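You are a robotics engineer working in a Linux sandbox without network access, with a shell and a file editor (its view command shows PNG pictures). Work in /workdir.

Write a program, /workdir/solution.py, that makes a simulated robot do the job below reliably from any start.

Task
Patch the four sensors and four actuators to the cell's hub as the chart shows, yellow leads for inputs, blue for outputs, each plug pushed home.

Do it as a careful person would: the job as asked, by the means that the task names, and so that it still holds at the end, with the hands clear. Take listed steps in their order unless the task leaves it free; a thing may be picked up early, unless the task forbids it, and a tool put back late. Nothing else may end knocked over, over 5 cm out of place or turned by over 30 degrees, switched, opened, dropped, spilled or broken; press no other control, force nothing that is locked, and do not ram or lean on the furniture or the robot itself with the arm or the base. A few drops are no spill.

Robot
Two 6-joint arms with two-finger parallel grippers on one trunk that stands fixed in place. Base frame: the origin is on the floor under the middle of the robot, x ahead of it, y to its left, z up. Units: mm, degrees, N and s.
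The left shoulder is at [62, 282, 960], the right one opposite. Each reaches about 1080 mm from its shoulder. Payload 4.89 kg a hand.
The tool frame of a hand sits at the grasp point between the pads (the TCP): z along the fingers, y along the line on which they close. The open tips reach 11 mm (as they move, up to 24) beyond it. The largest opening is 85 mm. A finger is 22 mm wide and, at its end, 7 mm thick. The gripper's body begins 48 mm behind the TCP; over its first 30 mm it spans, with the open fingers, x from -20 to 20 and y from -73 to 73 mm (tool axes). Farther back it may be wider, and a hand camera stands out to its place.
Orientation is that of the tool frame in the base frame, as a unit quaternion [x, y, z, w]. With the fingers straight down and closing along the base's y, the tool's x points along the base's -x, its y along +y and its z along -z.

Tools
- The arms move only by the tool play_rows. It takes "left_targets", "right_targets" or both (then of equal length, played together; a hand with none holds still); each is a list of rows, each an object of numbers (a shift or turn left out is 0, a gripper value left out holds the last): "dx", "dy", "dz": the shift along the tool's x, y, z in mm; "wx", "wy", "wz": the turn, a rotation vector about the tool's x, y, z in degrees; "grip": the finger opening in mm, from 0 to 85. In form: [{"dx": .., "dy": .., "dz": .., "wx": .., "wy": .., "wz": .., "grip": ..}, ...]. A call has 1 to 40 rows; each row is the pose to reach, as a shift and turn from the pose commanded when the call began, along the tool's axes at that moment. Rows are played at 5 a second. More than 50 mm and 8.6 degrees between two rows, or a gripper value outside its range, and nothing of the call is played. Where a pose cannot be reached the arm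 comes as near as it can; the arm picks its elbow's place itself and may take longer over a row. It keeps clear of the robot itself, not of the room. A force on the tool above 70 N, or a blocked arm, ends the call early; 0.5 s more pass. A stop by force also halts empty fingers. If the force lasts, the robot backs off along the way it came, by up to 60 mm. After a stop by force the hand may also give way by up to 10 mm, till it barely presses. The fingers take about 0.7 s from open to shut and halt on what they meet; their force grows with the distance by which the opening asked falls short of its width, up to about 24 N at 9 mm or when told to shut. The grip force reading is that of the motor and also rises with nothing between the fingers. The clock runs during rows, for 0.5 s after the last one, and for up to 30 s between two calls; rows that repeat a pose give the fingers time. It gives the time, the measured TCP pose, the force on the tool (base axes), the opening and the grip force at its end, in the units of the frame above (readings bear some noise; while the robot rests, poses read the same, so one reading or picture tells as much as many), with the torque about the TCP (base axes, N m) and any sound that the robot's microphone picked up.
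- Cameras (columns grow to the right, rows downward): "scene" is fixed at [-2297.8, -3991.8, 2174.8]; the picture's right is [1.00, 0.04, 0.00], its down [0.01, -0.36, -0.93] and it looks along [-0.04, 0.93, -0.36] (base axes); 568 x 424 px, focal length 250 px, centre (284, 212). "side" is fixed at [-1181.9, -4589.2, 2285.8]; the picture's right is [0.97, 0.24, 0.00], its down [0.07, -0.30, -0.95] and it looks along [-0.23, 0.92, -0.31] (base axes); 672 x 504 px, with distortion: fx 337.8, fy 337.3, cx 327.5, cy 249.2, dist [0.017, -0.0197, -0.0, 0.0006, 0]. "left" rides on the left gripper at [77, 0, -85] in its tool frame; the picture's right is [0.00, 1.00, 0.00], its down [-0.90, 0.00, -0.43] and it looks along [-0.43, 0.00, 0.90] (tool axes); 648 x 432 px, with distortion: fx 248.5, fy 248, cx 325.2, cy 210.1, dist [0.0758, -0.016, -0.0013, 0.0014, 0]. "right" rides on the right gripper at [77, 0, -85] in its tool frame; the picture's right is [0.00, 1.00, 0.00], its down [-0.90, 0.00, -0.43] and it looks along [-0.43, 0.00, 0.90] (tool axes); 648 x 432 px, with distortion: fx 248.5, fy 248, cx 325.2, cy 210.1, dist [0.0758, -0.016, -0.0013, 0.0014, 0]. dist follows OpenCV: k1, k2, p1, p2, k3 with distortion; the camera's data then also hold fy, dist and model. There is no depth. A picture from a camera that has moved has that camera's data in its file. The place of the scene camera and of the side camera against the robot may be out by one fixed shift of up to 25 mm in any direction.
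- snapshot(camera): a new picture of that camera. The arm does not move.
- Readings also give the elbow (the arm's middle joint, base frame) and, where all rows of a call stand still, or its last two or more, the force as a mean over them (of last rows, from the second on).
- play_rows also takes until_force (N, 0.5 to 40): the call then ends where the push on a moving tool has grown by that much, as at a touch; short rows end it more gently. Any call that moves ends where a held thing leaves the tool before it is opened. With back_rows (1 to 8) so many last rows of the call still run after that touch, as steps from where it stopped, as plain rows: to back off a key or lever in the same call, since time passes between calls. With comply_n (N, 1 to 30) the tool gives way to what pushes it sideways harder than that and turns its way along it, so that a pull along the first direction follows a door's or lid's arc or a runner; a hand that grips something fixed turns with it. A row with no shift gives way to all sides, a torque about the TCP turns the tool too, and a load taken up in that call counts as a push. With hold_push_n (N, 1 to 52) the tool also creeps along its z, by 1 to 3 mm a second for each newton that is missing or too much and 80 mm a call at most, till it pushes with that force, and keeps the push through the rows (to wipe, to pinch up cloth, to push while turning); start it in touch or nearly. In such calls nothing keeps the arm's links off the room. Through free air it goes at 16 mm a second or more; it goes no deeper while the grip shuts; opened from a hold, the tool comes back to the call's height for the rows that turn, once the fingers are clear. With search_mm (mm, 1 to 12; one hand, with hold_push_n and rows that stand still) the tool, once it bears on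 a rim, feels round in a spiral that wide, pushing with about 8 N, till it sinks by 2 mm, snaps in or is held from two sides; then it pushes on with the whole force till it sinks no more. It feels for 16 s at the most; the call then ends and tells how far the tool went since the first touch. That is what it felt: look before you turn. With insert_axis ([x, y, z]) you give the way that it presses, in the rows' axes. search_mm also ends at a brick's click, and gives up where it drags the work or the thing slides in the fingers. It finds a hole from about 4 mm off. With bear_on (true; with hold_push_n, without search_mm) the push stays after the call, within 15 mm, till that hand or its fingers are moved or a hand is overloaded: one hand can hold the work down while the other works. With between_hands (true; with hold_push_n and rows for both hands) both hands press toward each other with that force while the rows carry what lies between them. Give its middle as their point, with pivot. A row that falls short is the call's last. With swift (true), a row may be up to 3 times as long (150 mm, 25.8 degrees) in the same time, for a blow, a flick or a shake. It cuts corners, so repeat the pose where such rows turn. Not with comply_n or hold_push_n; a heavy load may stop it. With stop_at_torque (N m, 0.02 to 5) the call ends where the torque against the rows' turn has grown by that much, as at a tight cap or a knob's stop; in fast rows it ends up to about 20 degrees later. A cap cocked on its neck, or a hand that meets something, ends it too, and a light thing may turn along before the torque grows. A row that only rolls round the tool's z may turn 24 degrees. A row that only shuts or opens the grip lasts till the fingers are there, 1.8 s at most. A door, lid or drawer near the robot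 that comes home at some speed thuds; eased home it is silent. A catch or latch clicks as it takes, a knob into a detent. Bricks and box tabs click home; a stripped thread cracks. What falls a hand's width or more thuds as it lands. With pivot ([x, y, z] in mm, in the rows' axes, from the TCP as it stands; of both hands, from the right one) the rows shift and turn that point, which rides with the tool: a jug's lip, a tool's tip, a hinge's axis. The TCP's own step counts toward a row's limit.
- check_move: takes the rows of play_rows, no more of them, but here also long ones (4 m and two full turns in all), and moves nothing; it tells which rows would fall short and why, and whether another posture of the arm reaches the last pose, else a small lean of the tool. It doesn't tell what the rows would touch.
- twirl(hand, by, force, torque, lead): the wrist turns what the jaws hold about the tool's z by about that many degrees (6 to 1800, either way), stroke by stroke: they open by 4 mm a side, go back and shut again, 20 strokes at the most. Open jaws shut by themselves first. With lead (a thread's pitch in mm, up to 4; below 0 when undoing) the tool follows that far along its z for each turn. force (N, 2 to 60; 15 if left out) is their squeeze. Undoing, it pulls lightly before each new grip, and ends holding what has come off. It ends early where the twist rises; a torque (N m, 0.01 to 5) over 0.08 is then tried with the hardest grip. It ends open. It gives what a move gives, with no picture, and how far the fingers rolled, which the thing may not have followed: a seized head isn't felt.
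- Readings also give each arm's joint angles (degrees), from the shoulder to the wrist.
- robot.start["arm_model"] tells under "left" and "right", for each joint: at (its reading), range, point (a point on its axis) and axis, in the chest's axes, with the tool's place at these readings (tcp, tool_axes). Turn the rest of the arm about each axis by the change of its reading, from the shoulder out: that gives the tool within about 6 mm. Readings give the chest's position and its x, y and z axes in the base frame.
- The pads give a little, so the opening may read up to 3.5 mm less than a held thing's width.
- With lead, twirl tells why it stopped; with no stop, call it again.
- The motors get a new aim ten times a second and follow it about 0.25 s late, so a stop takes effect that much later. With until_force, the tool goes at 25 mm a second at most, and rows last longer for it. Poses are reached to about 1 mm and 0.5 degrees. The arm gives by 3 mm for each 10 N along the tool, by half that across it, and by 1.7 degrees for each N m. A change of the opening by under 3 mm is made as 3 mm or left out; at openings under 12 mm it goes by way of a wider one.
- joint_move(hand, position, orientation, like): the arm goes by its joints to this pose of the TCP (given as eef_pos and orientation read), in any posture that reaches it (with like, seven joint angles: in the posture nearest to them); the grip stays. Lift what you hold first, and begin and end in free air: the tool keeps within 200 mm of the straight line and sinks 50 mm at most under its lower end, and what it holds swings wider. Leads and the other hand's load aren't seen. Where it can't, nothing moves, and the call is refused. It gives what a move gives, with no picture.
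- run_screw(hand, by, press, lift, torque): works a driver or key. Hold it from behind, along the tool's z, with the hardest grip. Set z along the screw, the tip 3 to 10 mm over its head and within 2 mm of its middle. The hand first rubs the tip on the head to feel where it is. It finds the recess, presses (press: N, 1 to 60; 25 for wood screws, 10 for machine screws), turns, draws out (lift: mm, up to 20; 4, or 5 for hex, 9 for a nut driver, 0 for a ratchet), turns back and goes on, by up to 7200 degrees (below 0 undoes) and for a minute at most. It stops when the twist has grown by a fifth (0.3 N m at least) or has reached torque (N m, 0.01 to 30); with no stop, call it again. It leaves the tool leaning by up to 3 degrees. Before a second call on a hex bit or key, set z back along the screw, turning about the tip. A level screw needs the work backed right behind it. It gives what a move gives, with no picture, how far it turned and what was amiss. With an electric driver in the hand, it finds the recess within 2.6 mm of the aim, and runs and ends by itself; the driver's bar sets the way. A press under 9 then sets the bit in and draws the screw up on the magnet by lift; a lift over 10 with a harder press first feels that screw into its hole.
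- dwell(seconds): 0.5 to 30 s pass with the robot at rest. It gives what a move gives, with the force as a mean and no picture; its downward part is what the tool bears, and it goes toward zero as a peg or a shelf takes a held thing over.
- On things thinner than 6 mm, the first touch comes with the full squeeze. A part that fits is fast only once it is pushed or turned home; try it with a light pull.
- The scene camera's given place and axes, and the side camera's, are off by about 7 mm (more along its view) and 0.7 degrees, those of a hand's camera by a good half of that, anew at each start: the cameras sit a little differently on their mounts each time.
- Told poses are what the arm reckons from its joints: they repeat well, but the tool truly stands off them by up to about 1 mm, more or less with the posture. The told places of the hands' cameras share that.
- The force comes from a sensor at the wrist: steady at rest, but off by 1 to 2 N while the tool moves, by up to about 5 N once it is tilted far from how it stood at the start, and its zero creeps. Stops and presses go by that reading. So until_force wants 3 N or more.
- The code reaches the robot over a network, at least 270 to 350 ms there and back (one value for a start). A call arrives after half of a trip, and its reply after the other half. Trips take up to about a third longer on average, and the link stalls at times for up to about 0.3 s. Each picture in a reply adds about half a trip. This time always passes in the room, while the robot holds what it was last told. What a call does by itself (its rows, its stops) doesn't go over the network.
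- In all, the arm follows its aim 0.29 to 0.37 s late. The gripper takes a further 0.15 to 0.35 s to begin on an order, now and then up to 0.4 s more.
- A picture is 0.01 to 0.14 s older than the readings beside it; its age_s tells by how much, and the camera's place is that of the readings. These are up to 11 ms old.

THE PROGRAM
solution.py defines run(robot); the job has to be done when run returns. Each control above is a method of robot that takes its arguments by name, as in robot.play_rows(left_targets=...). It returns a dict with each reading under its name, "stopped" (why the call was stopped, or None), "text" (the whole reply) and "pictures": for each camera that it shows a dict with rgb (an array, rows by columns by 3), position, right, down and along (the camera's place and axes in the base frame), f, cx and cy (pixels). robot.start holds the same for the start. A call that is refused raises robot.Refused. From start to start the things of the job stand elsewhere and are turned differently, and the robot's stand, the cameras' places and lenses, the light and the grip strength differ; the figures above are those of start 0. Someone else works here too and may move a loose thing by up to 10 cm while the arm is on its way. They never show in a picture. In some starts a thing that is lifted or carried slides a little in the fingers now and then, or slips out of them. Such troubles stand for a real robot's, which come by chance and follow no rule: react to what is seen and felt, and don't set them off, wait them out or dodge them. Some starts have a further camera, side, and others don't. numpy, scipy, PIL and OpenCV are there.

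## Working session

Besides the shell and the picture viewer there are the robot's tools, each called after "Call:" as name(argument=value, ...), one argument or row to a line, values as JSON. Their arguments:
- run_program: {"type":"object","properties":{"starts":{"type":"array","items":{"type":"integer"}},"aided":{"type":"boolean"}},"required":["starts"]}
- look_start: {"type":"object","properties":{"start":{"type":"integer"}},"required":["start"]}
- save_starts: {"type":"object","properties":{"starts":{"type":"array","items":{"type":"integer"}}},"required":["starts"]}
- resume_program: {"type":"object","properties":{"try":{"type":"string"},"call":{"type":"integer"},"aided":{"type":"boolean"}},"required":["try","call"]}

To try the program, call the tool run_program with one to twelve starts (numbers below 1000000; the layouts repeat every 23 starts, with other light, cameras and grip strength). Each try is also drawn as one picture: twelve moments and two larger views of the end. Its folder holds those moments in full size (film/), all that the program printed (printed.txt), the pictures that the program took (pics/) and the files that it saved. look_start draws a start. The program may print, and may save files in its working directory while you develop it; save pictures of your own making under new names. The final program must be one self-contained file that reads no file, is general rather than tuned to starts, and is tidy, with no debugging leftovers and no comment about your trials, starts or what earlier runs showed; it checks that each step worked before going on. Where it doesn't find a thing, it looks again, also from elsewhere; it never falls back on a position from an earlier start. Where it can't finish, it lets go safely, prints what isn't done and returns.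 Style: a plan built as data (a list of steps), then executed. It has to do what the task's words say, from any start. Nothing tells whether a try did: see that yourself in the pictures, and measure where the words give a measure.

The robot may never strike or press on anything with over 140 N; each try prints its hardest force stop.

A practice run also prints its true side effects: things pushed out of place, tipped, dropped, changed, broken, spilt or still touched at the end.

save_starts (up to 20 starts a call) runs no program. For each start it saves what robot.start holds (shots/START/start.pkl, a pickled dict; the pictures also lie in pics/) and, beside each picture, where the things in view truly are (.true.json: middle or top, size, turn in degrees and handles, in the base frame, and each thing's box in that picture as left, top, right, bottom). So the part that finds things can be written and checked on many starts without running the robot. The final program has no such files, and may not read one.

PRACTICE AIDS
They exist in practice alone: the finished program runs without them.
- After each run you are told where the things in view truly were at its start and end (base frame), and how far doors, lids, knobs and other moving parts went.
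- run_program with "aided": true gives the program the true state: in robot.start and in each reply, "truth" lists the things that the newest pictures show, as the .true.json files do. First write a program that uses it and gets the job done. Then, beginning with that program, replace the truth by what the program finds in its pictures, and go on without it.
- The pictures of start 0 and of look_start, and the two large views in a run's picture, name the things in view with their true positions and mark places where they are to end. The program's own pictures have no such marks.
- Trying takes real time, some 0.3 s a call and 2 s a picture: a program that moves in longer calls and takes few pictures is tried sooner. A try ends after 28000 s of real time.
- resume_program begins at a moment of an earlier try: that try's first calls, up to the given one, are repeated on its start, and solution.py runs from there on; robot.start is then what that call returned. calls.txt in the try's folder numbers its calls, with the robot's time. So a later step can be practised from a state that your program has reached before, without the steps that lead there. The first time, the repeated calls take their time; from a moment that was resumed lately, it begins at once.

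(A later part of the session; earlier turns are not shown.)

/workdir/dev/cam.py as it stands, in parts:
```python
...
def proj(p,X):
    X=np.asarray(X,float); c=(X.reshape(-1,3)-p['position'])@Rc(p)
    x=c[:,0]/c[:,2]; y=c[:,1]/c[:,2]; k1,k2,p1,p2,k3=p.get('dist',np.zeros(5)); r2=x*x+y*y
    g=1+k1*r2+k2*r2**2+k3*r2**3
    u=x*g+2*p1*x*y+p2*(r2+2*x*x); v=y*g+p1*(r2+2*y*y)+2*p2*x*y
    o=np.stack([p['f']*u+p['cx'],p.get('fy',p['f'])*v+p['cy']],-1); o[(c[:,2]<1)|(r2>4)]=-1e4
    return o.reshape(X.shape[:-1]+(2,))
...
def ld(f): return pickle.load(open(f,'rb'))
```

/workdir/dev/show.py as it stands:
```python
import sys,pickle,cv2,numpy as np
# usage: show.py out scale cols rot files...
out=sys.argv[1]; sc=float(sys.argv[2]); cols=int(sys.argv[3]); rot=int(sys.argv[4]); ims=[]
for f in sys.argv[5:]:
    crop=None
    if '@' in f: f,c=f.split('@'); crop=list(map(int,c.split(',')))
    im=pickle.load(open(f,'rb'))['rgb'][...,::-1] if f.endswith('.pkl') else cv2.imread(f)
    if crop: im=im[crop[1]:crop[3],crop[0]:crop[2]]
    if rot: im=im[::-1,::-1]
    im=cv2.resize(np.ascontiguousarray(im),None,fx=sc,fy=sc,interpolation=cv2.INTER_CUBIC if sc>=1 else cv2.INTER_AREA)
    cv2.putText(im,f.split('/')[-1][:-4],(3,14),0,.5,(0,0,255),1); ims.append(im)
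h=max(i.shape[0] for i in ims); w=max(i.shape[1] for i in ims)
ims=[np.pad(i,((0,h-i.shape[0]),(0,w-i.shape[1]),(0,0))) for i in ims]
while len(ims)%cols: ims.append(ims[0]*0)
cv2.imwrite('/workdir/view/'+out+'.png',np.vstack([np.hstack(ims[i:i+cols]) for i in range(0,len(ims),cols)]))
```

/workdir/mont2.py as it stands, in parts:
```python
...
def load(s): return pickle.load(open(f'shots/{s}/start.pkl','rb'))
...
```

View /workdir/view/v.png

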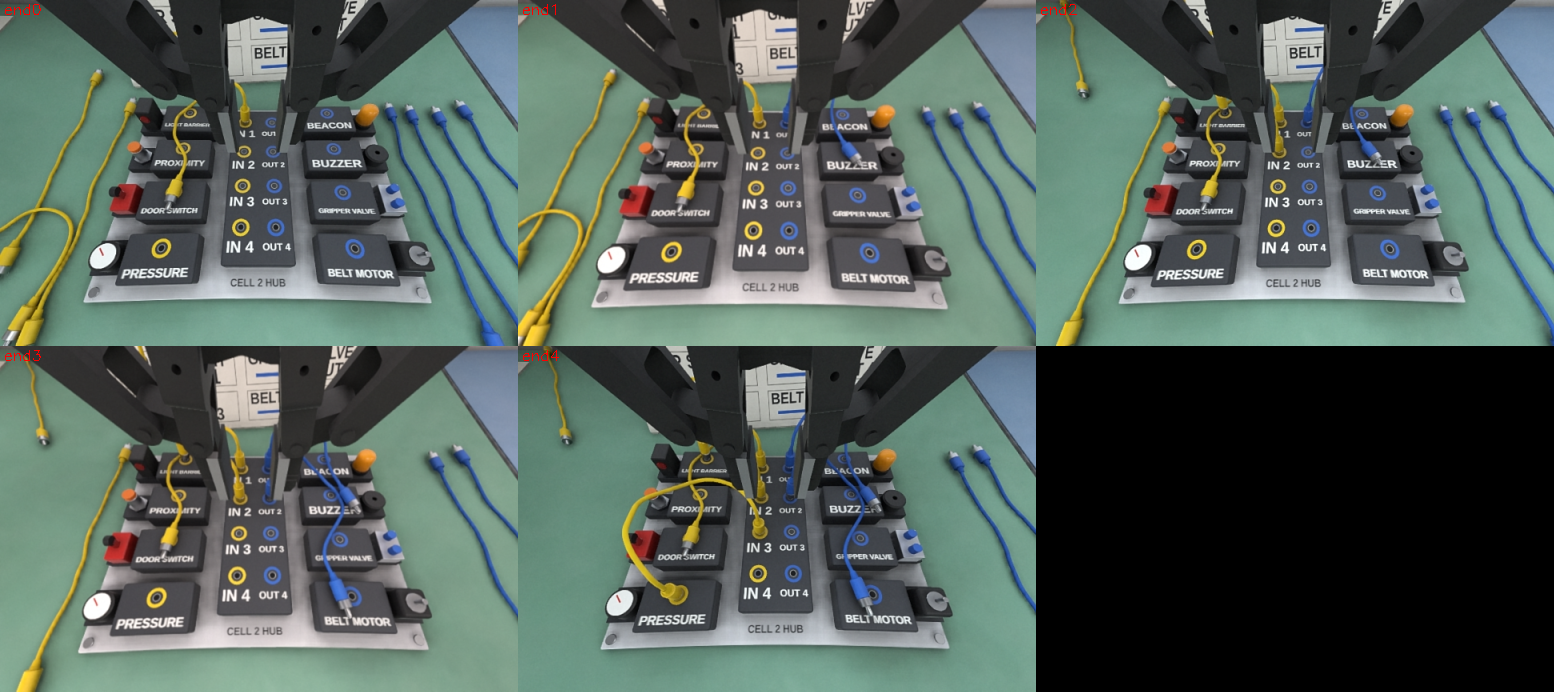

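```bash
cd /workdir/runs/007_start0; ls pics | grep png | sed -n 5,32p | tr '\n' ' '; F=$(ls pics/*.png | sed -n '6,13p;18,25p'); python3 ../../dev/show.py v .6 4 1 $F
```

```text
003_left.png 013_right.png 015_right.png 019_right.png 025_left.png 029_left.png 031_left.png 035_left.png 042_left.png 051_right.png 061_right.png 065_right.png 075_left.png 077_left.png 081_left.png 087_right.png 090_right.png 093_right.png 096_right.png 102_right.png 110_left.png 120_left.png 123_left.png 131_right.png 134_right.png 137_right.png 143_left.png 146_left.png 
```

View /workdir/view/v.png

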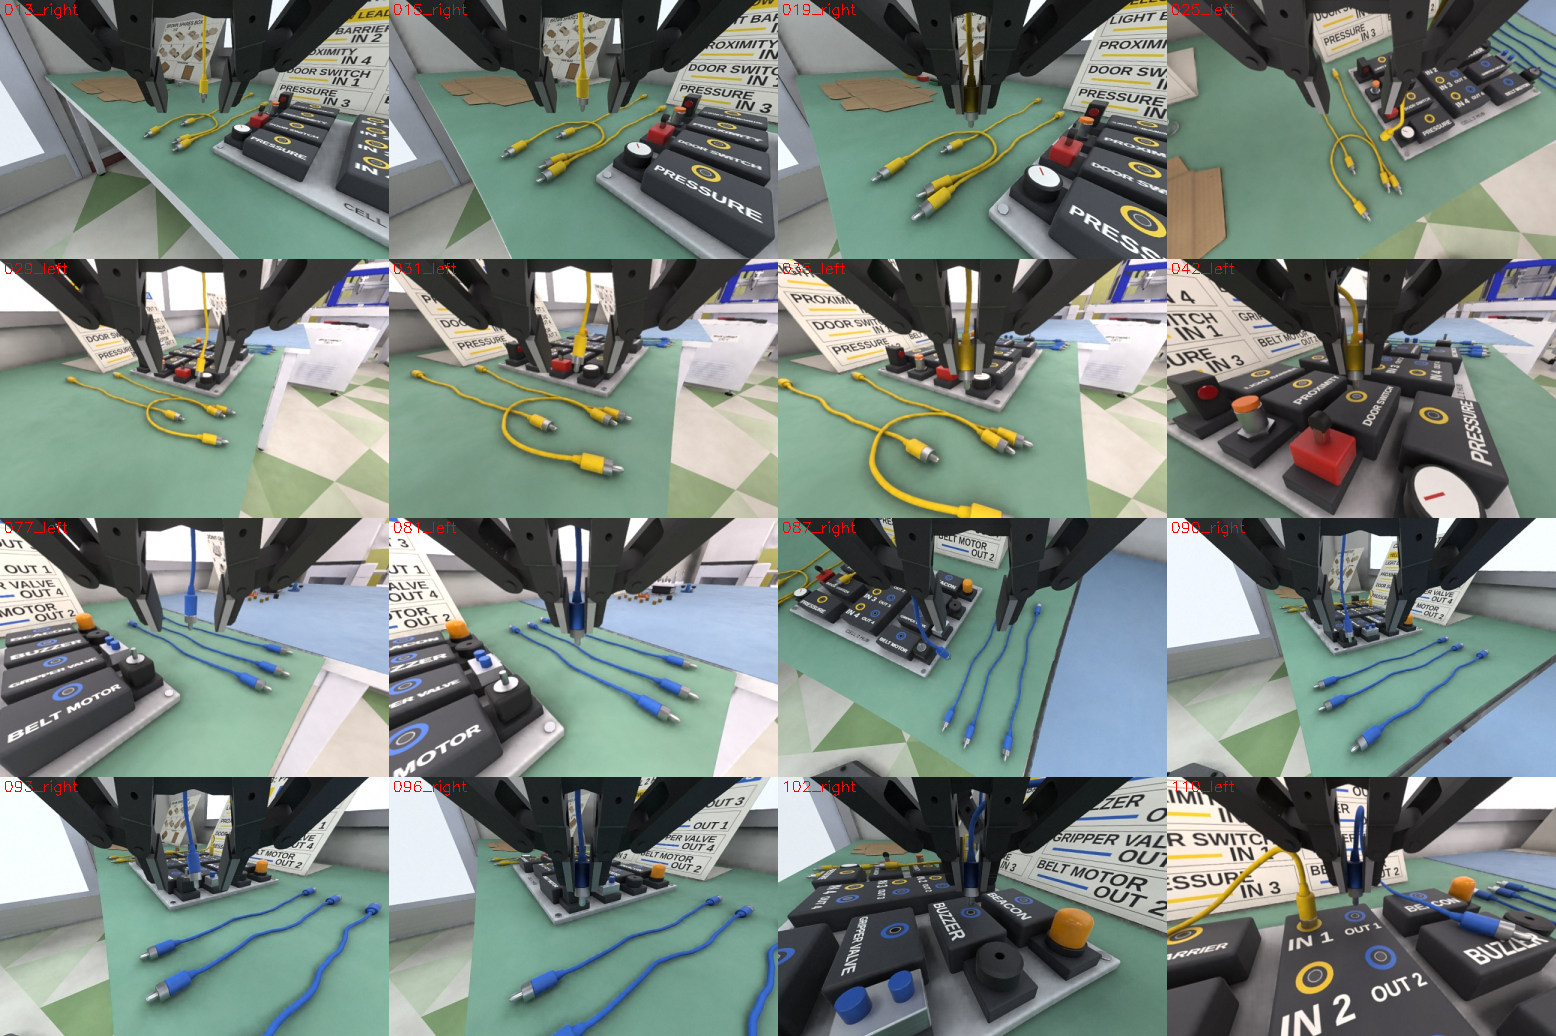

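```bash
cd /workdir/dev; python3 - <<'E'
from cam import *; import json
for s in range(23):
    st=ld(f'../shots/{s}/start.pkl'); out=''
    for c,col in(('left','yellow'),('right','blue')):
        p=st['pictures'][c]; v=[];g=[]
        for t in json.load(open(f'../shots/{s}/pics/000_{c}.true.json'))['things']:
            if t['name']==col+' plug' and t['centre'][0]<800 and 'box' in t:
                b=t['box']; im=p['rgb'][max(b[1],0):b[3],max(b[0],0):b[2]].reshape(-1,3).astype(float)
                if len(im)<20: continue
                k=(np.minimum(im[:,0],im[:,1])-im[:,2]) if col=='yellow' else im[:,2]-np.maximum(im[:,0],im[:,1])
                v.append(im[np.argsort(-k)[:len(im)//6]].mean(0))
        uv=proj(p,[600,p['position'][1],740]).round().astype(int)
        g=p['rgb'][uv[1]-3:uv[1]+4,uv[0]-3:uv[0]+4].reshape(-1,3)
        out+=f'{np.median(v,0).round().astype(int)} g{g.mean(0).round().astype(int)} n{g.std(0).mean():.1f}  '
    print(s,out,'bluetable',st['pictures']['right']['rgb'][200:230,10:30].reshape(-1,3).mean(0).round())
E
```

```text
0 [233 190  46] g[131 166 145] n1.1  [ 58 101 186] g[112 155 138] n1.6   bluetable [140. 170. 204.]
1 [168 136  35] g[ 89 116  98] n0.7  [ 53  86 152] g[116 143 117] n1.5   bluetable [140. 154. 174.]
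2 [172 148  33] g[ 87 122 105] n1.1  [ 51  77 134] g[123 165 146] n1.3   bluetable [148. 174. 209.]
3 [193 163  53] g[105 142 126] n0.7  [ 57  99 190] g[109 155 146] n1.6   bluetable [121. 155. 195.]
4 [235 202  47] g[124 167 147] n1.5  [ 52  93 175] g[115 154 135] n1.2   bluetable [125. 149. 177.]
5 [185 157  50] g[ 97 134 119] n2.0  [ 55  90 160] g[113 148 123] n1.7   bluetable [125. 146. 168.]
6 [183 157  48] g[ 94 130 112] n2.3  [ 77 116 203] g[138 182 156] n1.4   bluetable [183. 213. 247.]
7 [209 175  43] g[111 146 127] n1.0  [ 65 100 178] g[138 179 155] n2.3   bluetable [160. 185. 214.]
8 [208 178  44] g[114 153 129] n1.4  [ 62 116 214] g[126 171 151] n1.4   bluetable [150. 180. 216.]
9 [207 176  40] g[101 139 122] n2.8  [ 58 105 195] g[124 167 148] n1.0   bluetable [136. 162. 194.]
10 [178 154  43] g[ 98 136 118] n1.6  [ 56  95 173] g[111 150 127] n2.8   bluetable [129. 154. 179.]
11 [196 162  52] g[108 141 117] n0.9  [ 55  89 160] g[109 142 120] n2.2   bluetable [127. 150. 173.]
12 [224 184  51] g[121 153 128] n1.9  [ 62  99 175] g[116 158 139] n1.1   bluetable [149. 178. 213.]
13 [201 166  48] g[105 138 122] n1.7  [ 59  99 190] g[116 154 143] n0.8   bluetable [126. 147. 182.]
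14 [214 174  52] g[119 152 130] n1.6  [ 55  86 157] g[108 141 126] n1.4   bluetable [134. 155. 186.]
15 [179 149  41] g[ 90 121 106] n0.8  [ 59  92 166] g[106 143 129] n2.5   bluetable [129. 152. 184.]
16 [223 189  51] g[116 158 137] n3.2  [ 53  77 132] g[114 144 121] n1.6   bluetable [136. 150. 172.]
17 [242 214  64] g[130 178 165] n2.0  [ 56  89 160] g[108 148 132] n2.7   bluetable [127. 156. 189.]
18 [234 205  68] g[125 173 153] n3.0  [ 66 111 204] g[125 169 150] n0.9   bluetable [148. 177. 212.]
19 [240 209  61] g[136 182 158] n2.1  [ 68 109 188] g[131 168 143] n1.1   bluetable [148. 174. 199.]
20 [183 155  40] g[ 99 134 110] n1.3  [ 65  97 160] g[138 174 142] n1.0   bluetable [141. 161. 180.]
21 [191 161  47] g[101 136 120] n0.9  [ 54  88 158] g[105 139 118] n2.2   bluetable [127. 148. 173.]
22 [190 164  43] g[103 142 128] n1.5  [ 63 103 183] g[130 169 147] n1.3   bluetable [148. 169. 199.]
```

```bash
mkdir -p /workdir/dev/src; cd /workdir/dev/src; cat > 10_core.py <<'E'
from dataclasses import dataclass

import cv2
import numpy as np
from scipy.optimize import least_squares, linear_sum_assignment
from scipy.spatial.transform import Rotation

UP = np.array([0.0, 0.0, 1.0])
AHEAD = np.array([1.0, 0.0, 0.0])
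LEFT = np.array([0.0, 1.0, 0.0])


# ---------------------------------------------------------------- geometry

def unit(vector):
    vector = np.asarray(vector, float)
    return vector / np.linalg.norm(vector, axis=-1, keepdims=True)


def distance(a, b):
    return float(np.linalg.norm(np.subtract(a, b)))


def heading(degrees):
    """The level direction that lies so many degrees to the left of straight ahead."""
    return np.array([np.cos(np.radians(degrees)), np.sin(np.radians(degrees)), 0.0])


def turn(rotation_vector):
    return Rotation.from_rotvec(rotation_vector, degrees=True).as_matrix()


def turn_between(start, end):
    """The rotation vector, in the axes of start, that takes start to end."""
    return Rotation.from_matrix(start.T @ end).as_rotvec(degrees=True)


def angle_between(a, b):
    return float(np.degrees(np.arccos(np.clip(unit(a) @ unit(b), -1, 1))))


def frame(z, x):
    """Axes with this z, and an x as near to the given one as can be."""
    z = unit(z)
    x = unit(x - (x @ z) * z)
    return np.column_stack([x, np.cross(z, x), z])


def frame_about(axis):
    return frame(axis, np.eye(3)[np.argmin(np.abs(axis))])


def grid(*ranges):
    return np.stack(np.meshgrid(*ranges, indexing="ij"), -1).astype(float)


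@dataclass
class Pose:
    position: np.ndarray
    axes: np.ndarray

    @staticmethod
    def placing(local, point, axes):
        """The pose with these axes that puts its own point `local` at `point`."""
        return Pose(np.asarray(point, float) - axes @ local, axes)

    def world(self, local):
        return np.asarray(local) @ self.axes.T + self.position

    def local(self, points):
        return (np.asarray(points) - self.position) @ self.axes

    def shifted(self, shift):
        return Pose(self.position + shift, self.axes)

    def toward(self, other, share):
        return Pose(self.position + share * (other.position - self.position),
                    self.axes @ turn(share * turn_between(self.axes, other.axes)))

E
cat > 20_hand.py <<'E'

# ---------------------------------------------------------------- the robot

CAMERA_MOUNT = Pose(np.array([77.0, 0.0, -85.0]), frame(np.array([-0.4305, 0.0, 0.9026]), LEFT))
WIDE_OPEN = 85.0


def fingertip_reach(opening):
    return 24.0 - 13.0 * (opening / WIDE_OPEN) ** 2


def slab(half_x, outline):
    """Corners of a prism: an outline of (y, z) points, extended by half_x either way."""
    return np.array([(x, y, z) for x in (-half_x, half_x) for y, z in outline], float)


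def finger_parts(opening):
    """The palm and the fingers as convex parts, in the tool frame."""
    inner, tip = opening / 2, fingertip_reach(opening)
    knuckle = -70 - 20 * (opening / WIDE_OPEN) ** 2
    finger = [slab(11, [(inner, tip), (inner + 6, tip), (inner + 12, tip - 7), (inner + 12, tip - 38),
                        (inner, tip - 38)]),
              slab(18, [(inner, tip - 38), (inner + 26, tip - 42), (65 + opening / 10, knuckle),
                        (40, -95), (5, -85), (inner / 2, -55)])]
    palm = slab(20, [(-24, -48), (24, -48), (40, -80), (38, -100), (-38, -100), (-40, -80)])
    return finger + [part * [1, -1, 1] for part in finger] + [palm]


class Arm:
    """Where an arm can go, from the model of its joints."""
    JOINTS = [0, 1, 3, 4, 5, 6]

    def __init__(self, start, name):
        model = start["arm_model"][name]
        chest = Pose(np.array(start["chest position"]), np.array(start["chest axes"]).T)
        self.rest = np.array(model["at"])[self.JOINTS]
        self.limits = np.array(model["range"])[self.JOINTS] + [4, -4]
        self.limits[2, 0] += 10
        self.points = chest.world(np.array(model["point"])[self.JOINTS])
        self.axes = unit(np.array(model["axis"])[self.JOINTS] @ chest.axes.T)
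        tool_axes = Rotation.from_matrix(chest.axes @ np.array(model["tool_axes"]).T).as_matrix()
        self.tool = Pose(chest.world(model["tcp"]), tool_axes)

    def forward(self, angles):
        """The tool's pose, and each joint's point and axis."""
        link, points, axes = Pose(np.zeros(3), np.eye(3)), [], []
        for point, axis, spin in zip(self.points, self.axes, turn(self.axes * (angles - self.rest)[:, None])):
            points.append(link.world(point))
            axes.append(link.axes @ axis)
            link = Pose(link.world(point - spin @ point), link.axes @ spin)
        return Pose(link.world(self.tool.position), link.axes @ self.tool.axes), np.array(points), np.array(axes)

    def solve(self, goal, angles):
        """Joint angles near the given ones that reach the goal, or None."""
        for _ in range(25):
            tool, points, axes = self.forward(angles)
            error = np.r_[(goal.position - tool.position) / 300,
                          Rotation.from_matrix(goal.axes @ tool.axes.T).as_rotvec()]
            if error @ error < 1e-5:
                return angles
            jacobian = np.vstack([np.cross(axes, tool.position - points).T / 300, axes.T])
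            step = np.degrees(np.linalg.solve(jacobian.T @ jacobian + 1e-4 * np.eye(6), jacobian.T @ error))
            angles = np.clip(angles + step / max(1, np.abs(step).max() / 25), *self.limits.T)
        return None


class Hand:
    """One gripper with its camera, and its latest readings."""

    def __init__(self, rig, name):
        self.rig, self.name = rig, name
        self.side = 1 if name == "left" else -1
        self.arm = Arm(rig.robot.start, name)
        self.mount_error = np.zeros(6)
        self.plug = None

    def read(self, reply):
        self.pose = Pose(np.array(reply[self.name + "_eef_pos"], float),
                         Rotation.from_quat(reply[self.name + "_orientation"]).as_matrix())
        self.force = np.array(reply[self.name + "_contact_force"], float)
        self.opening = reply[self.name + "_grip_width"]

    def reaches(self, pose):
        """Whether the arm gets there in its usual posture."""
        roll = np.degrees(np.arctan2(-pose.axes[1, 0], -pose.axes[0, 0]))
        guess = np.array([10.0, 45.0, 70.0, 120.0, 90.0, np.clip(self.side * roll, -160, 160)])
        return self.arm.solve(pose, guess) is not None

    def rows(self, path, counts, grip):
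        rows, here = [], self.pose
        for goal, count in zip(path, counts):
            for share in np.arange(1, count + 1) / count:
                pose = here.toward(goal, share)
                values = np.r_[self.pose.local(pose.position), turn_between(self.pose.axes, pose.axes)]
                rows.append(dict(zip(("dx", "dy", "dz", "wx", "wy", "wz"), values.round(3).tolist())))
            here = goal
        return rows if grip is None else [dict(row, grip=float(grip)) for row in rows]

    def move(self, *path, **options):
        return self.rig.move({self: path}, **options)

    def grip(self, opening):
        return self.rig.play({self: [{"grip": float(opening)}] * 3})

    def look(self):
        picture = self.rig.robot.snapshot(camera=self.name)["pictures"][self.name]
        return View(picture, self.mount_error, self.opening)


class Rig:
    """Both hands, moved along paths of tool poses."""
    MOST_ROWS = 40

    def __init__(self, robot):
        self.robot = robot
        self.left, self.right = self.hands = Hand(self, "left"), Hand(self, "right")
        self.note(robot.start)

    def other(self, hand):
        return self.right if hand is self.left else self.left

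    def note(self, reply):
        for hand in self.hands:
            hand.read(reply)
        return reply

    def play(self, rows, **options):
        return self.note(self.robot.play_rows(**{hand.name + "_targets": own for hand, own in rows.items()},
                                              **options))

    def move(self, paths, stride=45.0, grip=None, **options):
        """Takes hands through equally long lists of poses together, at stride mm a row."""
        legs = [[max(distance(a.position, b.position) / stride,
                     np.linalg.norm(turn_between(a.axes, b.axes)) / 8.0, 1)
                 for a, b in zip([hand.pose, *path], path)] for hand, path in paths.items()]
        counts = np.ceil(np.max(legs, axis=0)).astype(int)
        if counts.sum() <= self.MOST_ROWS:
            return self.play({hand: hand.rows(path, counts, grip) for hand, path in paths.items()}, **options)
        if len(counts) == 1:
            paths = {hand: [hand.pose.toward(path[0], 0.5), path[0]] for hand, path in paths.items()}
        reply = self.move({hand: path[:1] for hand, path in paths.items()}, stride, grip, **options)
        if reply["stopped"]:
            return reply
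        return self.move({hand: path[1:] for hand, path in paths.items()}, stride, grip, **options)

E
cat > 30_view.py <<'E'

# ---------------------------------------------------------------- pictures

def tint(rgb, colour):
    """How much each pixel has the leads' colour, from 0 to 1."""
    red, green, blue = np.moveaxis(rgb.astype(np.float32), -1, 0)
    total = red + green + blue + 30
    if colour == "yellow":
        strength = (np.minimum(red, green) - blue - np.maximum(0, 0.72 * red - green) * 3
                    - np.maximum(0, green - red)) / total
        return np.clip((strength - 0.07) / 0.15, 0, 1)
    return np.clip(((blue - np.maximum(red, green)) / total - 0.07) / 0.10, 0, 1)


class View:
    """A picture of a hand's camera, with the geometry to measure in it."""

    def __init__(self, picture, mount_error, opening):
        self.rgb = np.ascontiguousarray(picture["rgb"])
        self.focal = np.array([picture["f"], picture.get("fy", picture["f"])], float)
        self.centre = np.array([picture["cx"], picture["cy"]], float)
        self.distortion = np.asarray(picture.get("dist", np.zeros(5)), float)
        self.told = Pose(np.array(picture["position"], float),
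                         frame(np.array(picture["along"], float), np.array(picture["right"], float)))
        self.tool = Pose.placing(CAMERA_MOUNT.position, self.told.position, self.told.axes @ CAMERA_MOUNT.axes.T)
        self.opening = opening
        self.tints = {}
        self.correct(mount_error)
        self.clear = self.beside_fingers()

    def correct(self, mount_error):
        self.camera = Pose(self.told.world(mount_error[:3]), self.told.axes @ turn(mount_error[3:]))

    def pixels(self, points):
        """Where points lie in the picture; far outside it for those that the lens doesn't take in."""
        local = self.camera.local(points)
        depth = np.maximum(local[..., 2], 1.0)
        x, y = np.clip(local[..., 0] / depth, -1.8, 1.8), np.clip(local[..., 1] / depth, -1.3, 1.3)
        k1, k2, p1, p2, k3 = self.distortion
        r2 = x * x + y * y
        gain = 1 + r2 * (k1 + r2 * (k2 + r2 * k3))
        bent = np.stack([x * gain + 2 * p1 * x * y + p2 * (r2 + 2 * x * x),
                         y * gain + p1 * (r2 + 2 * y * y) + 2 * p2 * x * y], -1)
        return np.where(local[..., 2:] > 1.0, bent * self.focal + self.centre, -1e3)

    def scale(self, points):
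        """Pixels to a millimetre at these points."""
        return self.focal[0] / np.maximum(self.camera.local(points)[..., 2], 1.0)

    def sample(self, image, points):
        """The image's values where the points lie, zero outside it."""
        spots = self.pixels(points).astype(np.float32)
        flat = spots.reshape(-1, 2)
        padded = np.pad(flat, ((0, -len(flat) % 1024), (0, 0))).reshape(-1, 1024, 2)
        values = cv2.remap(image, padded, None, cv2.INTER_LINEAR)
        return values.reshape(-1, *image.shape[2:])[:len(flat)].reshape(spots.shape[:-1] + image.shape[2:])

    def tint(self, colour):
        if colour not in self.tints:
            self.tints[colour] = tint(self.rgb, colour)
        return self.tints[colour]

    def beside_fingers(self):
        """1 where the hand's own fingers don't hide the scene, else 0."""
        clear = np.ones(self.rgb.shape[:2], np.float32)
        for part in finger_parts(self.opening):
            outline = cv2.convexHull(self.pixels(self.tool.world(part)).round().astype(np.int32))
            cv2.fillConvexPoly(clear, outline, 0)
        return cv2.erode(clear, np.ones((3, 3), np.uint8))


def looking(camera_place, target, tool_heading):
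    """The tool pose whose camera looks from there at the target, the fingers toward the given heading."""
    along = unit(np.subtract(target, camera_place))
    axes = frame(along, np.cross(UP, heading(tool_heading))) @ CAMERA_MOUNT.axes.T
    return Pose.placing(CAMERA_MOUNT.position, camera_place, axes)

E
cat > 40_board.py <<'E'

# ---------------------------------------------------------------- the board

# The board's frame lies level with the jacks, amid the four rows of devices.
SENSORS = ["LIGHT BARRIER", "PROXIMITY", "DOOR SWITCH", "PRESSURE"]
ACTUATORS = ["BEACON", "BUZZER", "GRIPPER VALVE", "BELT MOTOR"]
DEVICES = {"yellow": SENSORS, "blue": ACTUATORS}
PORTS = {"yellow": [f"IN {n}" for n in range(1, 5)], "blue": [f"OUT {n}" for n in range(1, 5)]}
SIDES = {"yellow": 1, "blue": -1}
JACKS = {name: np.array([first - pitch * row, SIDES[colour] * offset, 0.0])
         for names, first, pitch, offset in ((DEVICES, 96, 64, 104), (PORTS, 80, 52, 20))
         for colour in SIDES for row, name in enumerate(names[colour])}
JACK_COLOURS = {name: colour for colour in SIDES for name in DEVICES[colour] + PORTS[colour]}
RING_RADII = (5.8, 9.5)
JACK_HEIGHT = 38.0
BENCH_GUESS = 740.0


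def ring_template(step):
    span = np.arange(-13, 13.01, step)
    radius = np.linalg.norm(grid(span, span), axis=-1)
    return np.clip(np.minimum(radius - RING_RADII[0], RING_RADII[1] - radius) / 1.5 + 0.5, 0, 1).astype(np.float32)


def ring_matches(view, colour, points, step):
    """How like a jack's ring the picture is round each inner point of a level grid."""
    red, green, blue = np.moveaxis(view.sample(view.rgb, points).astype(np.float32), -1, 0)
    shade = (red + green) / 2 - blue if colour == "yellow" else blue - (red + green) / 2
    shade = np.maximum(shade, 0)
    template = ring_template(step)
    template -= template.mean()
    box = np.ones_like(template)
    mean = cv2.matchTemplate(shade, box, cv2.TM_CCORR) / box.size
    spread = cv2.matchTemplate(shade * shade, box, cv2.TM_CCORR) - box.size * mean * mean
    floor = box.size * 8.0 ** 2
    return cv2.matchTemplate(shade, template, cv2.TM_CCORR) / np.sqrt((spread + floor) * (template ** 2).sum())


def find_board(view):
    """The board's rough pose from the pattern of its sixteen rings, or None."""
    step, height = 1.0, BENCH_GUESS + JACK_HEIGHT
    points = grid(np.arange(560, 1120, step), np.arange(-480, 480, step), [height])[:, :, 0]
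    likeness = {colour: cv2.GaussianBlur(cv2.dilate(ring_matches(view, colour, points, step), np.ones((5, 5))),
                                         (0, 0), 1.5) for colour in SIDES}
    best, pose = 0.0, None
    for yaw in np.arange(-30, 30.1, 1.5):
        axes, total = turn(yaw * UP), 0
        for name, jack in JACKS.items():
            x, y, _ = axes @ jack / step
            image = likeness[JACK_COLOURS[name]]
            total = total + cv2.warpAffine(image, np.float32([[1, 0, -y], [0, 1, -x]]), image.shape[::-1])
        if total.max() > best:
            row, column = np.unravel_index(total.argmax(), total.shape)
            best, pose = total.max(), Pose(points[row, column] + [13, 13, 0], axes)
    return pose if best > 0.35 * len(JACKS) else None


def find_ring(view, colour, guess, reach):
    """The middle of the ring within reach of the guess, on the guess's level, or None."""
    step = 0.5
    span = np.arange(-13 - reach, 13.01 + reach, step)
    points = guess + grid(span, span, [0])[:, :, 0]
    likeness = ring_matches(view, colour, points, step)
    row, column = np.unravel_index(likeness.argmax(), likeness.shape)
    if likeness.max() < 0.6 or min(row, column) == 0 or max(row, column) == len(likeness) - 1:
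        return None
    lines = likeness[row - 1:row + 2, column], likeness[row, column - 1:column + 2]
    fine = [(a - c) / (2 * (a - 2 * b + c)) for a, b, c in lines]
    middle = points[row, column] + [13 + step * fine[0], 13 + step * fine[1], 0]
    rim = middle + np.array([11 * heading(angle) for angle in range(0, 360, 45)])
    return middle if view.sample(view.clear, rim).min() > 0.5 else None


def calibrate(views, board):
    """Fits the board's pose and the camera's place on its mount to the rings in one hand's views.

    Returns the board, the mount's error and whether the fit is a good one."""
    def unpack(values):
        for view in views:
            view.correct(values[4:])
        return Pose(values[:3], turn(values[3] * UP))

    def misfit(values):
        pose = unpack(values)
        errors = [(view.pixels(pose.world(JACKS[name])) - spot) for view, name, spot in sightings]
        return np.r_[np.ravel(errors), values[4:] / [8, 8, 8, 1, 1, 1]]

    values = np.r_[board.position, turn_between(np.eye(3), board.axes)[2], np.zeros(6)]
    for reach in (16, 5, 3):
        board = unpack(values)
        found = [(view, name, find_ring(view, JACK_COLOURS[name], board.world(jack), reach))
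                 for view in views for name, jack in JACKS.items()]
        sightings = [(view, name, view.pixels(middle)) for view, name, middle in found if middle is not None]
        if len(sightings) < 6 * len(views):
            return board, np.zeros(6), False
        fit = least_squares(misfit, values, loss="soft_l1", f_scale=0.5)
        values = fit.x
    calibrate.debug = (len(sightings), np.median(np.abs(fit.fun)), np.abs(fit.fun).max(), sightings)
    return unpack(values), values[4:], np.median(np.abs(fit.fun)) < 0.6

E
cd ..; cat > t1.py <<'E'
import pickle,time,glob
for f in sorted(glob.glob('src/[1-4]*.py')): exec(open(f).read())
class Rb: pass
for s in range(23):
    st=pickle.load(open(f'../shots/{s}/start.pkl','rb')); o=[]
    for h in('left','right'):
        t=time.time(); v=View(st['pictures'][h],np.zeros(6),85); b=find_board(v)
        o.append(None if b is None else (b.position.round().tolist(),round(turn_between(np.eye(3),b.axes)[2],1)))
    print(s,o,round(time.time()-t,2))
rb=Rb(); rb.start=st; rig=Rig(rb)
print(v.tool.position,st['right_eef_pos'],v.tool.axes.round(3))
for h in rig.hands:
  for yaw in (-60,60):
    p=Pose(np.array([650,h.side*250,900.]),frame(-UP,-heading(yaw))); print(h.name,yaw,h.arm.solve(p,np.array([10,45,70,120,90,0.])),np.degrees(np.arctan2(-p.axes[1, 0], -p.axes[0, 0])))
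ims=[]
for f,o in [('../runs/004_start0/g0.pkl',26),('../runs/004_start0/g2.pkl',13),('../runs/004_start0/g3.pkl',85)]:
    v=View(pickle.load(open(f,'rb')),np.zeros(6),o); im=v.rgb.copy(); im[cv2.Canny((v.clear*255).astype(np.uint8),50,100)>0]=(255,0,0); ims.append(im[180:])
cv2.imwrite('../view/v.png',np.vstack(ims)[...,::-1])
E
python3 t1.py
```

```text
0 [([825.0, -90.0, 778.0], np.float64(0.0)), ([828.0, -89.0, 778.0], np.float64(0.0))] 1.21
1 [([828.0, -90.0, 778.0], np.float64(0.0)), ([832.0, -84.0, 778.0], np.float64(0.0))] 0.96
2 [([830.0, 16.0, 778.0], np.float64(0.0)), ([824.0, 11.0, 778.0], np.float64(0.0))] 1.24
3 [([823.0, 10.0, 778.0], np.float64(0.0)), ([827.0, 13.0, 778.0], np.float64(0.0))] 0.89
4 [([825.0, 9.0, 778.0], np.float64(0.0)), ([824.0, 20.0, 778.0], np.float64(0.0))] 0.92
5 [([824.0, -95.0, 778.0], np.float64(0.0)), ([826.0, -89.0, 778.0], np.float64(0.0))] 0.86
6 [([819.0, 59.0, 778.0], np.float64(0.0)), ([819.0, 52.0, 778.0], np.float64(0.0))] 1.18
7 [([820.0, -35.0, 778.0], np.float64(0.0)), ([827.0, -44.0, 778.0], np.float64(0.0))] 0.96
8 [([830.0, 4.0, 778.0], np.float64(0.0)), ([825.0, 7.0, 778.0], np.float64(0.0))] 0.99
9 [([824.0, 18.0, 778.0], np.float64(0.0)), ([823.0, 16.0, 778.0], np.float64(0.0))] 1.28
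10 [([821.0, -36.0, 778.0], np.float64(0.0)), ([821.0, -43.0, 778.0], np.float64(0.0))] 1.08
11 [([826.0, 56.0, 778.0], np.float64(0.0)), ([824.0, 65.0, 778.0], np.float64(0.0))] 1.13
12 [([818.0, -94.0, 778.0], np.float64(0.0)), ([820.0, -90.0, 778.0], np.float64(0.0))] 1.21
13 [([828.0, 10.0, 778.0], np.float64(0.0)), ([826.0, 4.0, 778.0], np.float64(0.0))] 1.13
14 [None, ([825.0, -48.0, 778.0], np.float64(0.0))] 1.01
15 [([828.0, 9.0, 778.0], np.float64(0.0)), None] 1.04
16 [([827.0, 56.0, 778.0], np.float64(0.0)), ([824.0, 60.0, 778.0], np.float64(0.0))] 1.15
17 [([821.0, 108.0, 778.0], np.float64(0.0)), None] 0.91
18 [([823.0, -96.0, 778.0], np.float64(0.0)), ([827.0, -90.0, 778.0], np.float64(-1.5))] 0.99
19 [([814.0, 21.0, 778.0], np.float64(0.0)), ([821.0, 13.0, 778.0], np.float64(0.0))] 0.93
20 [([823.0, 58.0, 778.0], np.float64(0.0)), ([833.0, 60.0, 778.0], np.float64(0.0))] 1.13
21 [([819.0, 113.0, 778.0], np.float64(0.0)), ([819.0, 104.0, 778.0], np.float64(0.0))] 1.05
22 [([822.0, 6.0, 778.0], np.float64(0.0)), ([820.0, 12.0, 778.0], np.float64(0.0))] 1.31
[ 538.86454393 -154.02823417 1095.55882048] [538.9, -153.4, 1095.7] [[-1.     0.002  0.001]
 [ 0.002  1.    -0.001]
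 [-0.001 -0.001 -1.   ]]
left -60 [  3.46357918  23.19224902  98.99013849 122.12180937  89.97451473
 -56.51222608] -59.99999999999999
left 60 [  3.45059746  23.17002116  99.00221745 122.17472188  89.99737333
  63.47769563] 59.99999999999999
right -60 [  3.48581427  23.20496136  98.95578626 122.16847818  90.00349277
  63.4626726 ] -59.99999999999999
right 60 [  3.49165899  23.22208091  98.9515257  122.11807101  89.9805446
 -56.53439492] 59.99999999999999
```

View /workdir/view/v.png

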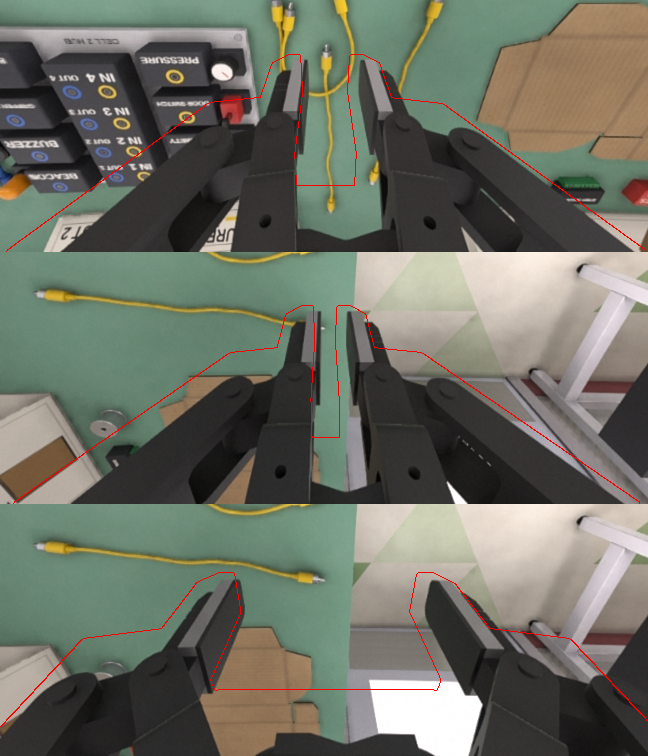

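```bash
cd /workdir/dev; sed -i 's/slab(18, \[(inner, tip - 38)/slab(16, [(inner, tip - 38)/; s/palm = slab(20, /palm = slab(10, /' src/20_hand.py; cat > e6.py <<'E'
import pickle
G=np.array([-3,0,14.])
def lean(az,l=35):
    d=heading(az); l=np.radians(l)
    return frame(-np.cos(l)*UP-np.sin(l)*d,d)
def run(robot):
    rig=Rig(robot); log={}
    def snap(h,name):
        rep=robot.snapshot(camera=h.name); log[name]=(h.name,rep['pictures'][h.name],h.opening,rep.get('truth'))
        return View(rep['pictures'][h.name],h.mount_error,h.opening),rep.get('truth')
    def go(h,*p,**k):
        r=h.move(*p,**k)
        if r['stopped'] or distance(h.pose.position,p[-1].position)>3: print('SHORT',h.name,p[-1].position,[l for l in r['text'].split('\n') if 'reach' in l or 'stopped' in l])
        return r
    def park(h): return Pose.placing(G,[520,h.side*380,1020],lean(180,10))
    board=None
    for h in rig.hands:
        s=h.side
        C=np.array([824,0,778.]) if board is None else board.position
        rig.move({h:[looking(C+[-220,0,290],C+[30,0,0],0)],rig.other(h):[park(rig.other(h))]},grip=85)
        vs=[snap(h,f'cal_{h.name}0')[0]]
        if board is None: board=find_board(vs[0])
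        C=board.position
        for i,(c,t,hd) in enumerate([([-200,-s*70,150],[70,s*20,0],s*20),([-150,0,95],[100,0,0],0),([-130,s*150,130],[30,-s*60,0],-s*50),([-50,s*70,210],[-40,-s*20,0],-s*85)]):
            go(h,looking(C+c,C+t,hd)); vs.append(snap(h,f'cal_{h.name}{i+1}')[0])
        b,h.mount_error,ok=calibrate(vs,board); print('cal',h.name,b.position.round(1),turn_between(np.eye(3),b.axes).round(2),h.mount_error.round(2),ok,calibrate.debug[:3])
        if s<0:
            go(h,looking(C+[50,0,230],C+[330,0,110],0)); snap(h,'chart')
    C=b.position
    for h in rig.hands[::-1]:
        s=h.side
        go(h,looking([620,C[1]+s*240,1010],[850,C[1]+s*280,740],0)); snap(h,f'area_{h.name}0')
        go(h,looking([660,C[1]+s*380,980],[880,C[1]+s*300,740],-s*10)); snap(h,f'area_{h.name}1')
    s=1 if robot.start['left_eef_pos'][0]*10%2<1 else -1
    A,B=(rig.left,rig.right) if s>0 else (rig.right,rig.left); col='yellow' if s>0 else 'blue'
    ts=[t for t in log[f'area_{A.name}1'][3]+log[f'area_{A.name}0'][3] if t['name']==col+' plug' and t['centre'][0]<800 and abs(abs(t['yaw'])-90)<25]
    t=max(ts,key=lambda t:s*t['centre'][1]); y=np.radians(t['yaw']); d=np.array([np.sin(y),-np.cos(y),0]); d*=-np.sign(d[0])
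    c=np.array(t['centre'])-4*d; M=frame(-UP,d)
    go(A,Pose(c+[0,0,80],M),grip=60); snap(A,'close0')
    go(A,Pose(c+[0,0,45],M),grip=26); snap(A,'close1')
    go(A,Pose(c+[0,0,19],M),stride=12); A.grip(0); snap(A,'picked')
    e=-s*LEFT; Hc=np.array([720,s*min(s*C[1]+280,370),850.]); H=Hc-e*45+[0,0,275]
    go(A,Pose(c+[50,0,200],M),Pose.placing(G,H,frame(-UP,-e)),stride=30); print('picked',A.opening)
    def near(tr,p):
        ps=[t for t in tr if t['name']==col+' plug']
        return min(ps,key=lambda t:distance(t['centre'],p)) if ps else None
    def catch(h,guess,az,tag):
        for i,da in enumerate((25,-25)):
            R=lean(az+h.side*da); p=Pose.placing(G,guess+heading(az+h.side*da)*70+[0,0,45],R)
            go(h,p,grip=85); _,tr=snap(h,f'{tag}{i}')
        t=near(tr,guess); g=np.array(t['centre'])+[0,0,7]; print('hang',tag,guess.round(),t['centre'],t['tilt'])
        go(h,Pose.placing(G,g+heading(az)*35,lean(az)),grip=44); _,tr=snap(h,f'{tag}2'); t=near(tr,guess); g=np.array(t['centre'])+[0,0,7]
        go(h,Pose.placing(G,g,lean(az)),stride=15); snap(h,f'{tag}3'); h.grip(0); _,tr=snap(h,f'{tag}4')
    def inhand(r,tag):
        o=[]
        for h in (A,B):
            t=near(r['truth'],h.pose.world(G))
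            if t: o.append((h.name,h.pose.local(t['centre']).round().tolist(),t['tilt'],h.opening))
        print(tag,r['time_s'],o,r['stopped'],[l for l in r['text'].split('\n') if 'heard' in l])
    catch(B,Hc,180+s*45,'catchB')
    g=B.pose.world(G); gB=Hc-unit([1,s,0])*45+[0,0,215]
    rig.move({A:[Pose.placing(G,H+[0,s*70,-140],A.pose.axes),Pose.placing(G,Hc+[0,s*70,40],A.pose.axes)],B:[Pose.placing(G,g+[-20,-s*40,120],B.pose.axes),Pose.placing(G,gB,B.pose.axes)]},stride=30)
    A.grip(50); go(A,A.pose.shifted([0,s*50,40]))
    catch(A,Hc,180-s*70,'catchA')
    pa=Pose.placing(G,C+[-30,s*120,200],lean(180-s*70)); pb=Pose.placing(G,C+[30,0,200],lean(180+s*5))
    rig.move({A:[A.pose.shifted([0,s*60,140]),pa],B:[B.pose.shifted([0,-s*40,-50]),pb]},stride=30)
    snap(A,'overA'); snap(B,'overB')
    for k in range(12):
        d=np.array([(-60,0,20),(0,s*60,60),(-100,s*100,0),(0,0,0)][k%4])
        r=rig.move({A:[pa.shifted(d)],B:[pb.shifted(d)]},stride=20 if k<6 else 45); inhand(r,'carry')
    snap(A,'overA2'); snap(B,'overB2')
    pickle.dump(log,open('log.pkl','wb'))
E
cat src/[1-4]*.py e6.py > ../solution.py
```

```text
(no output)
```

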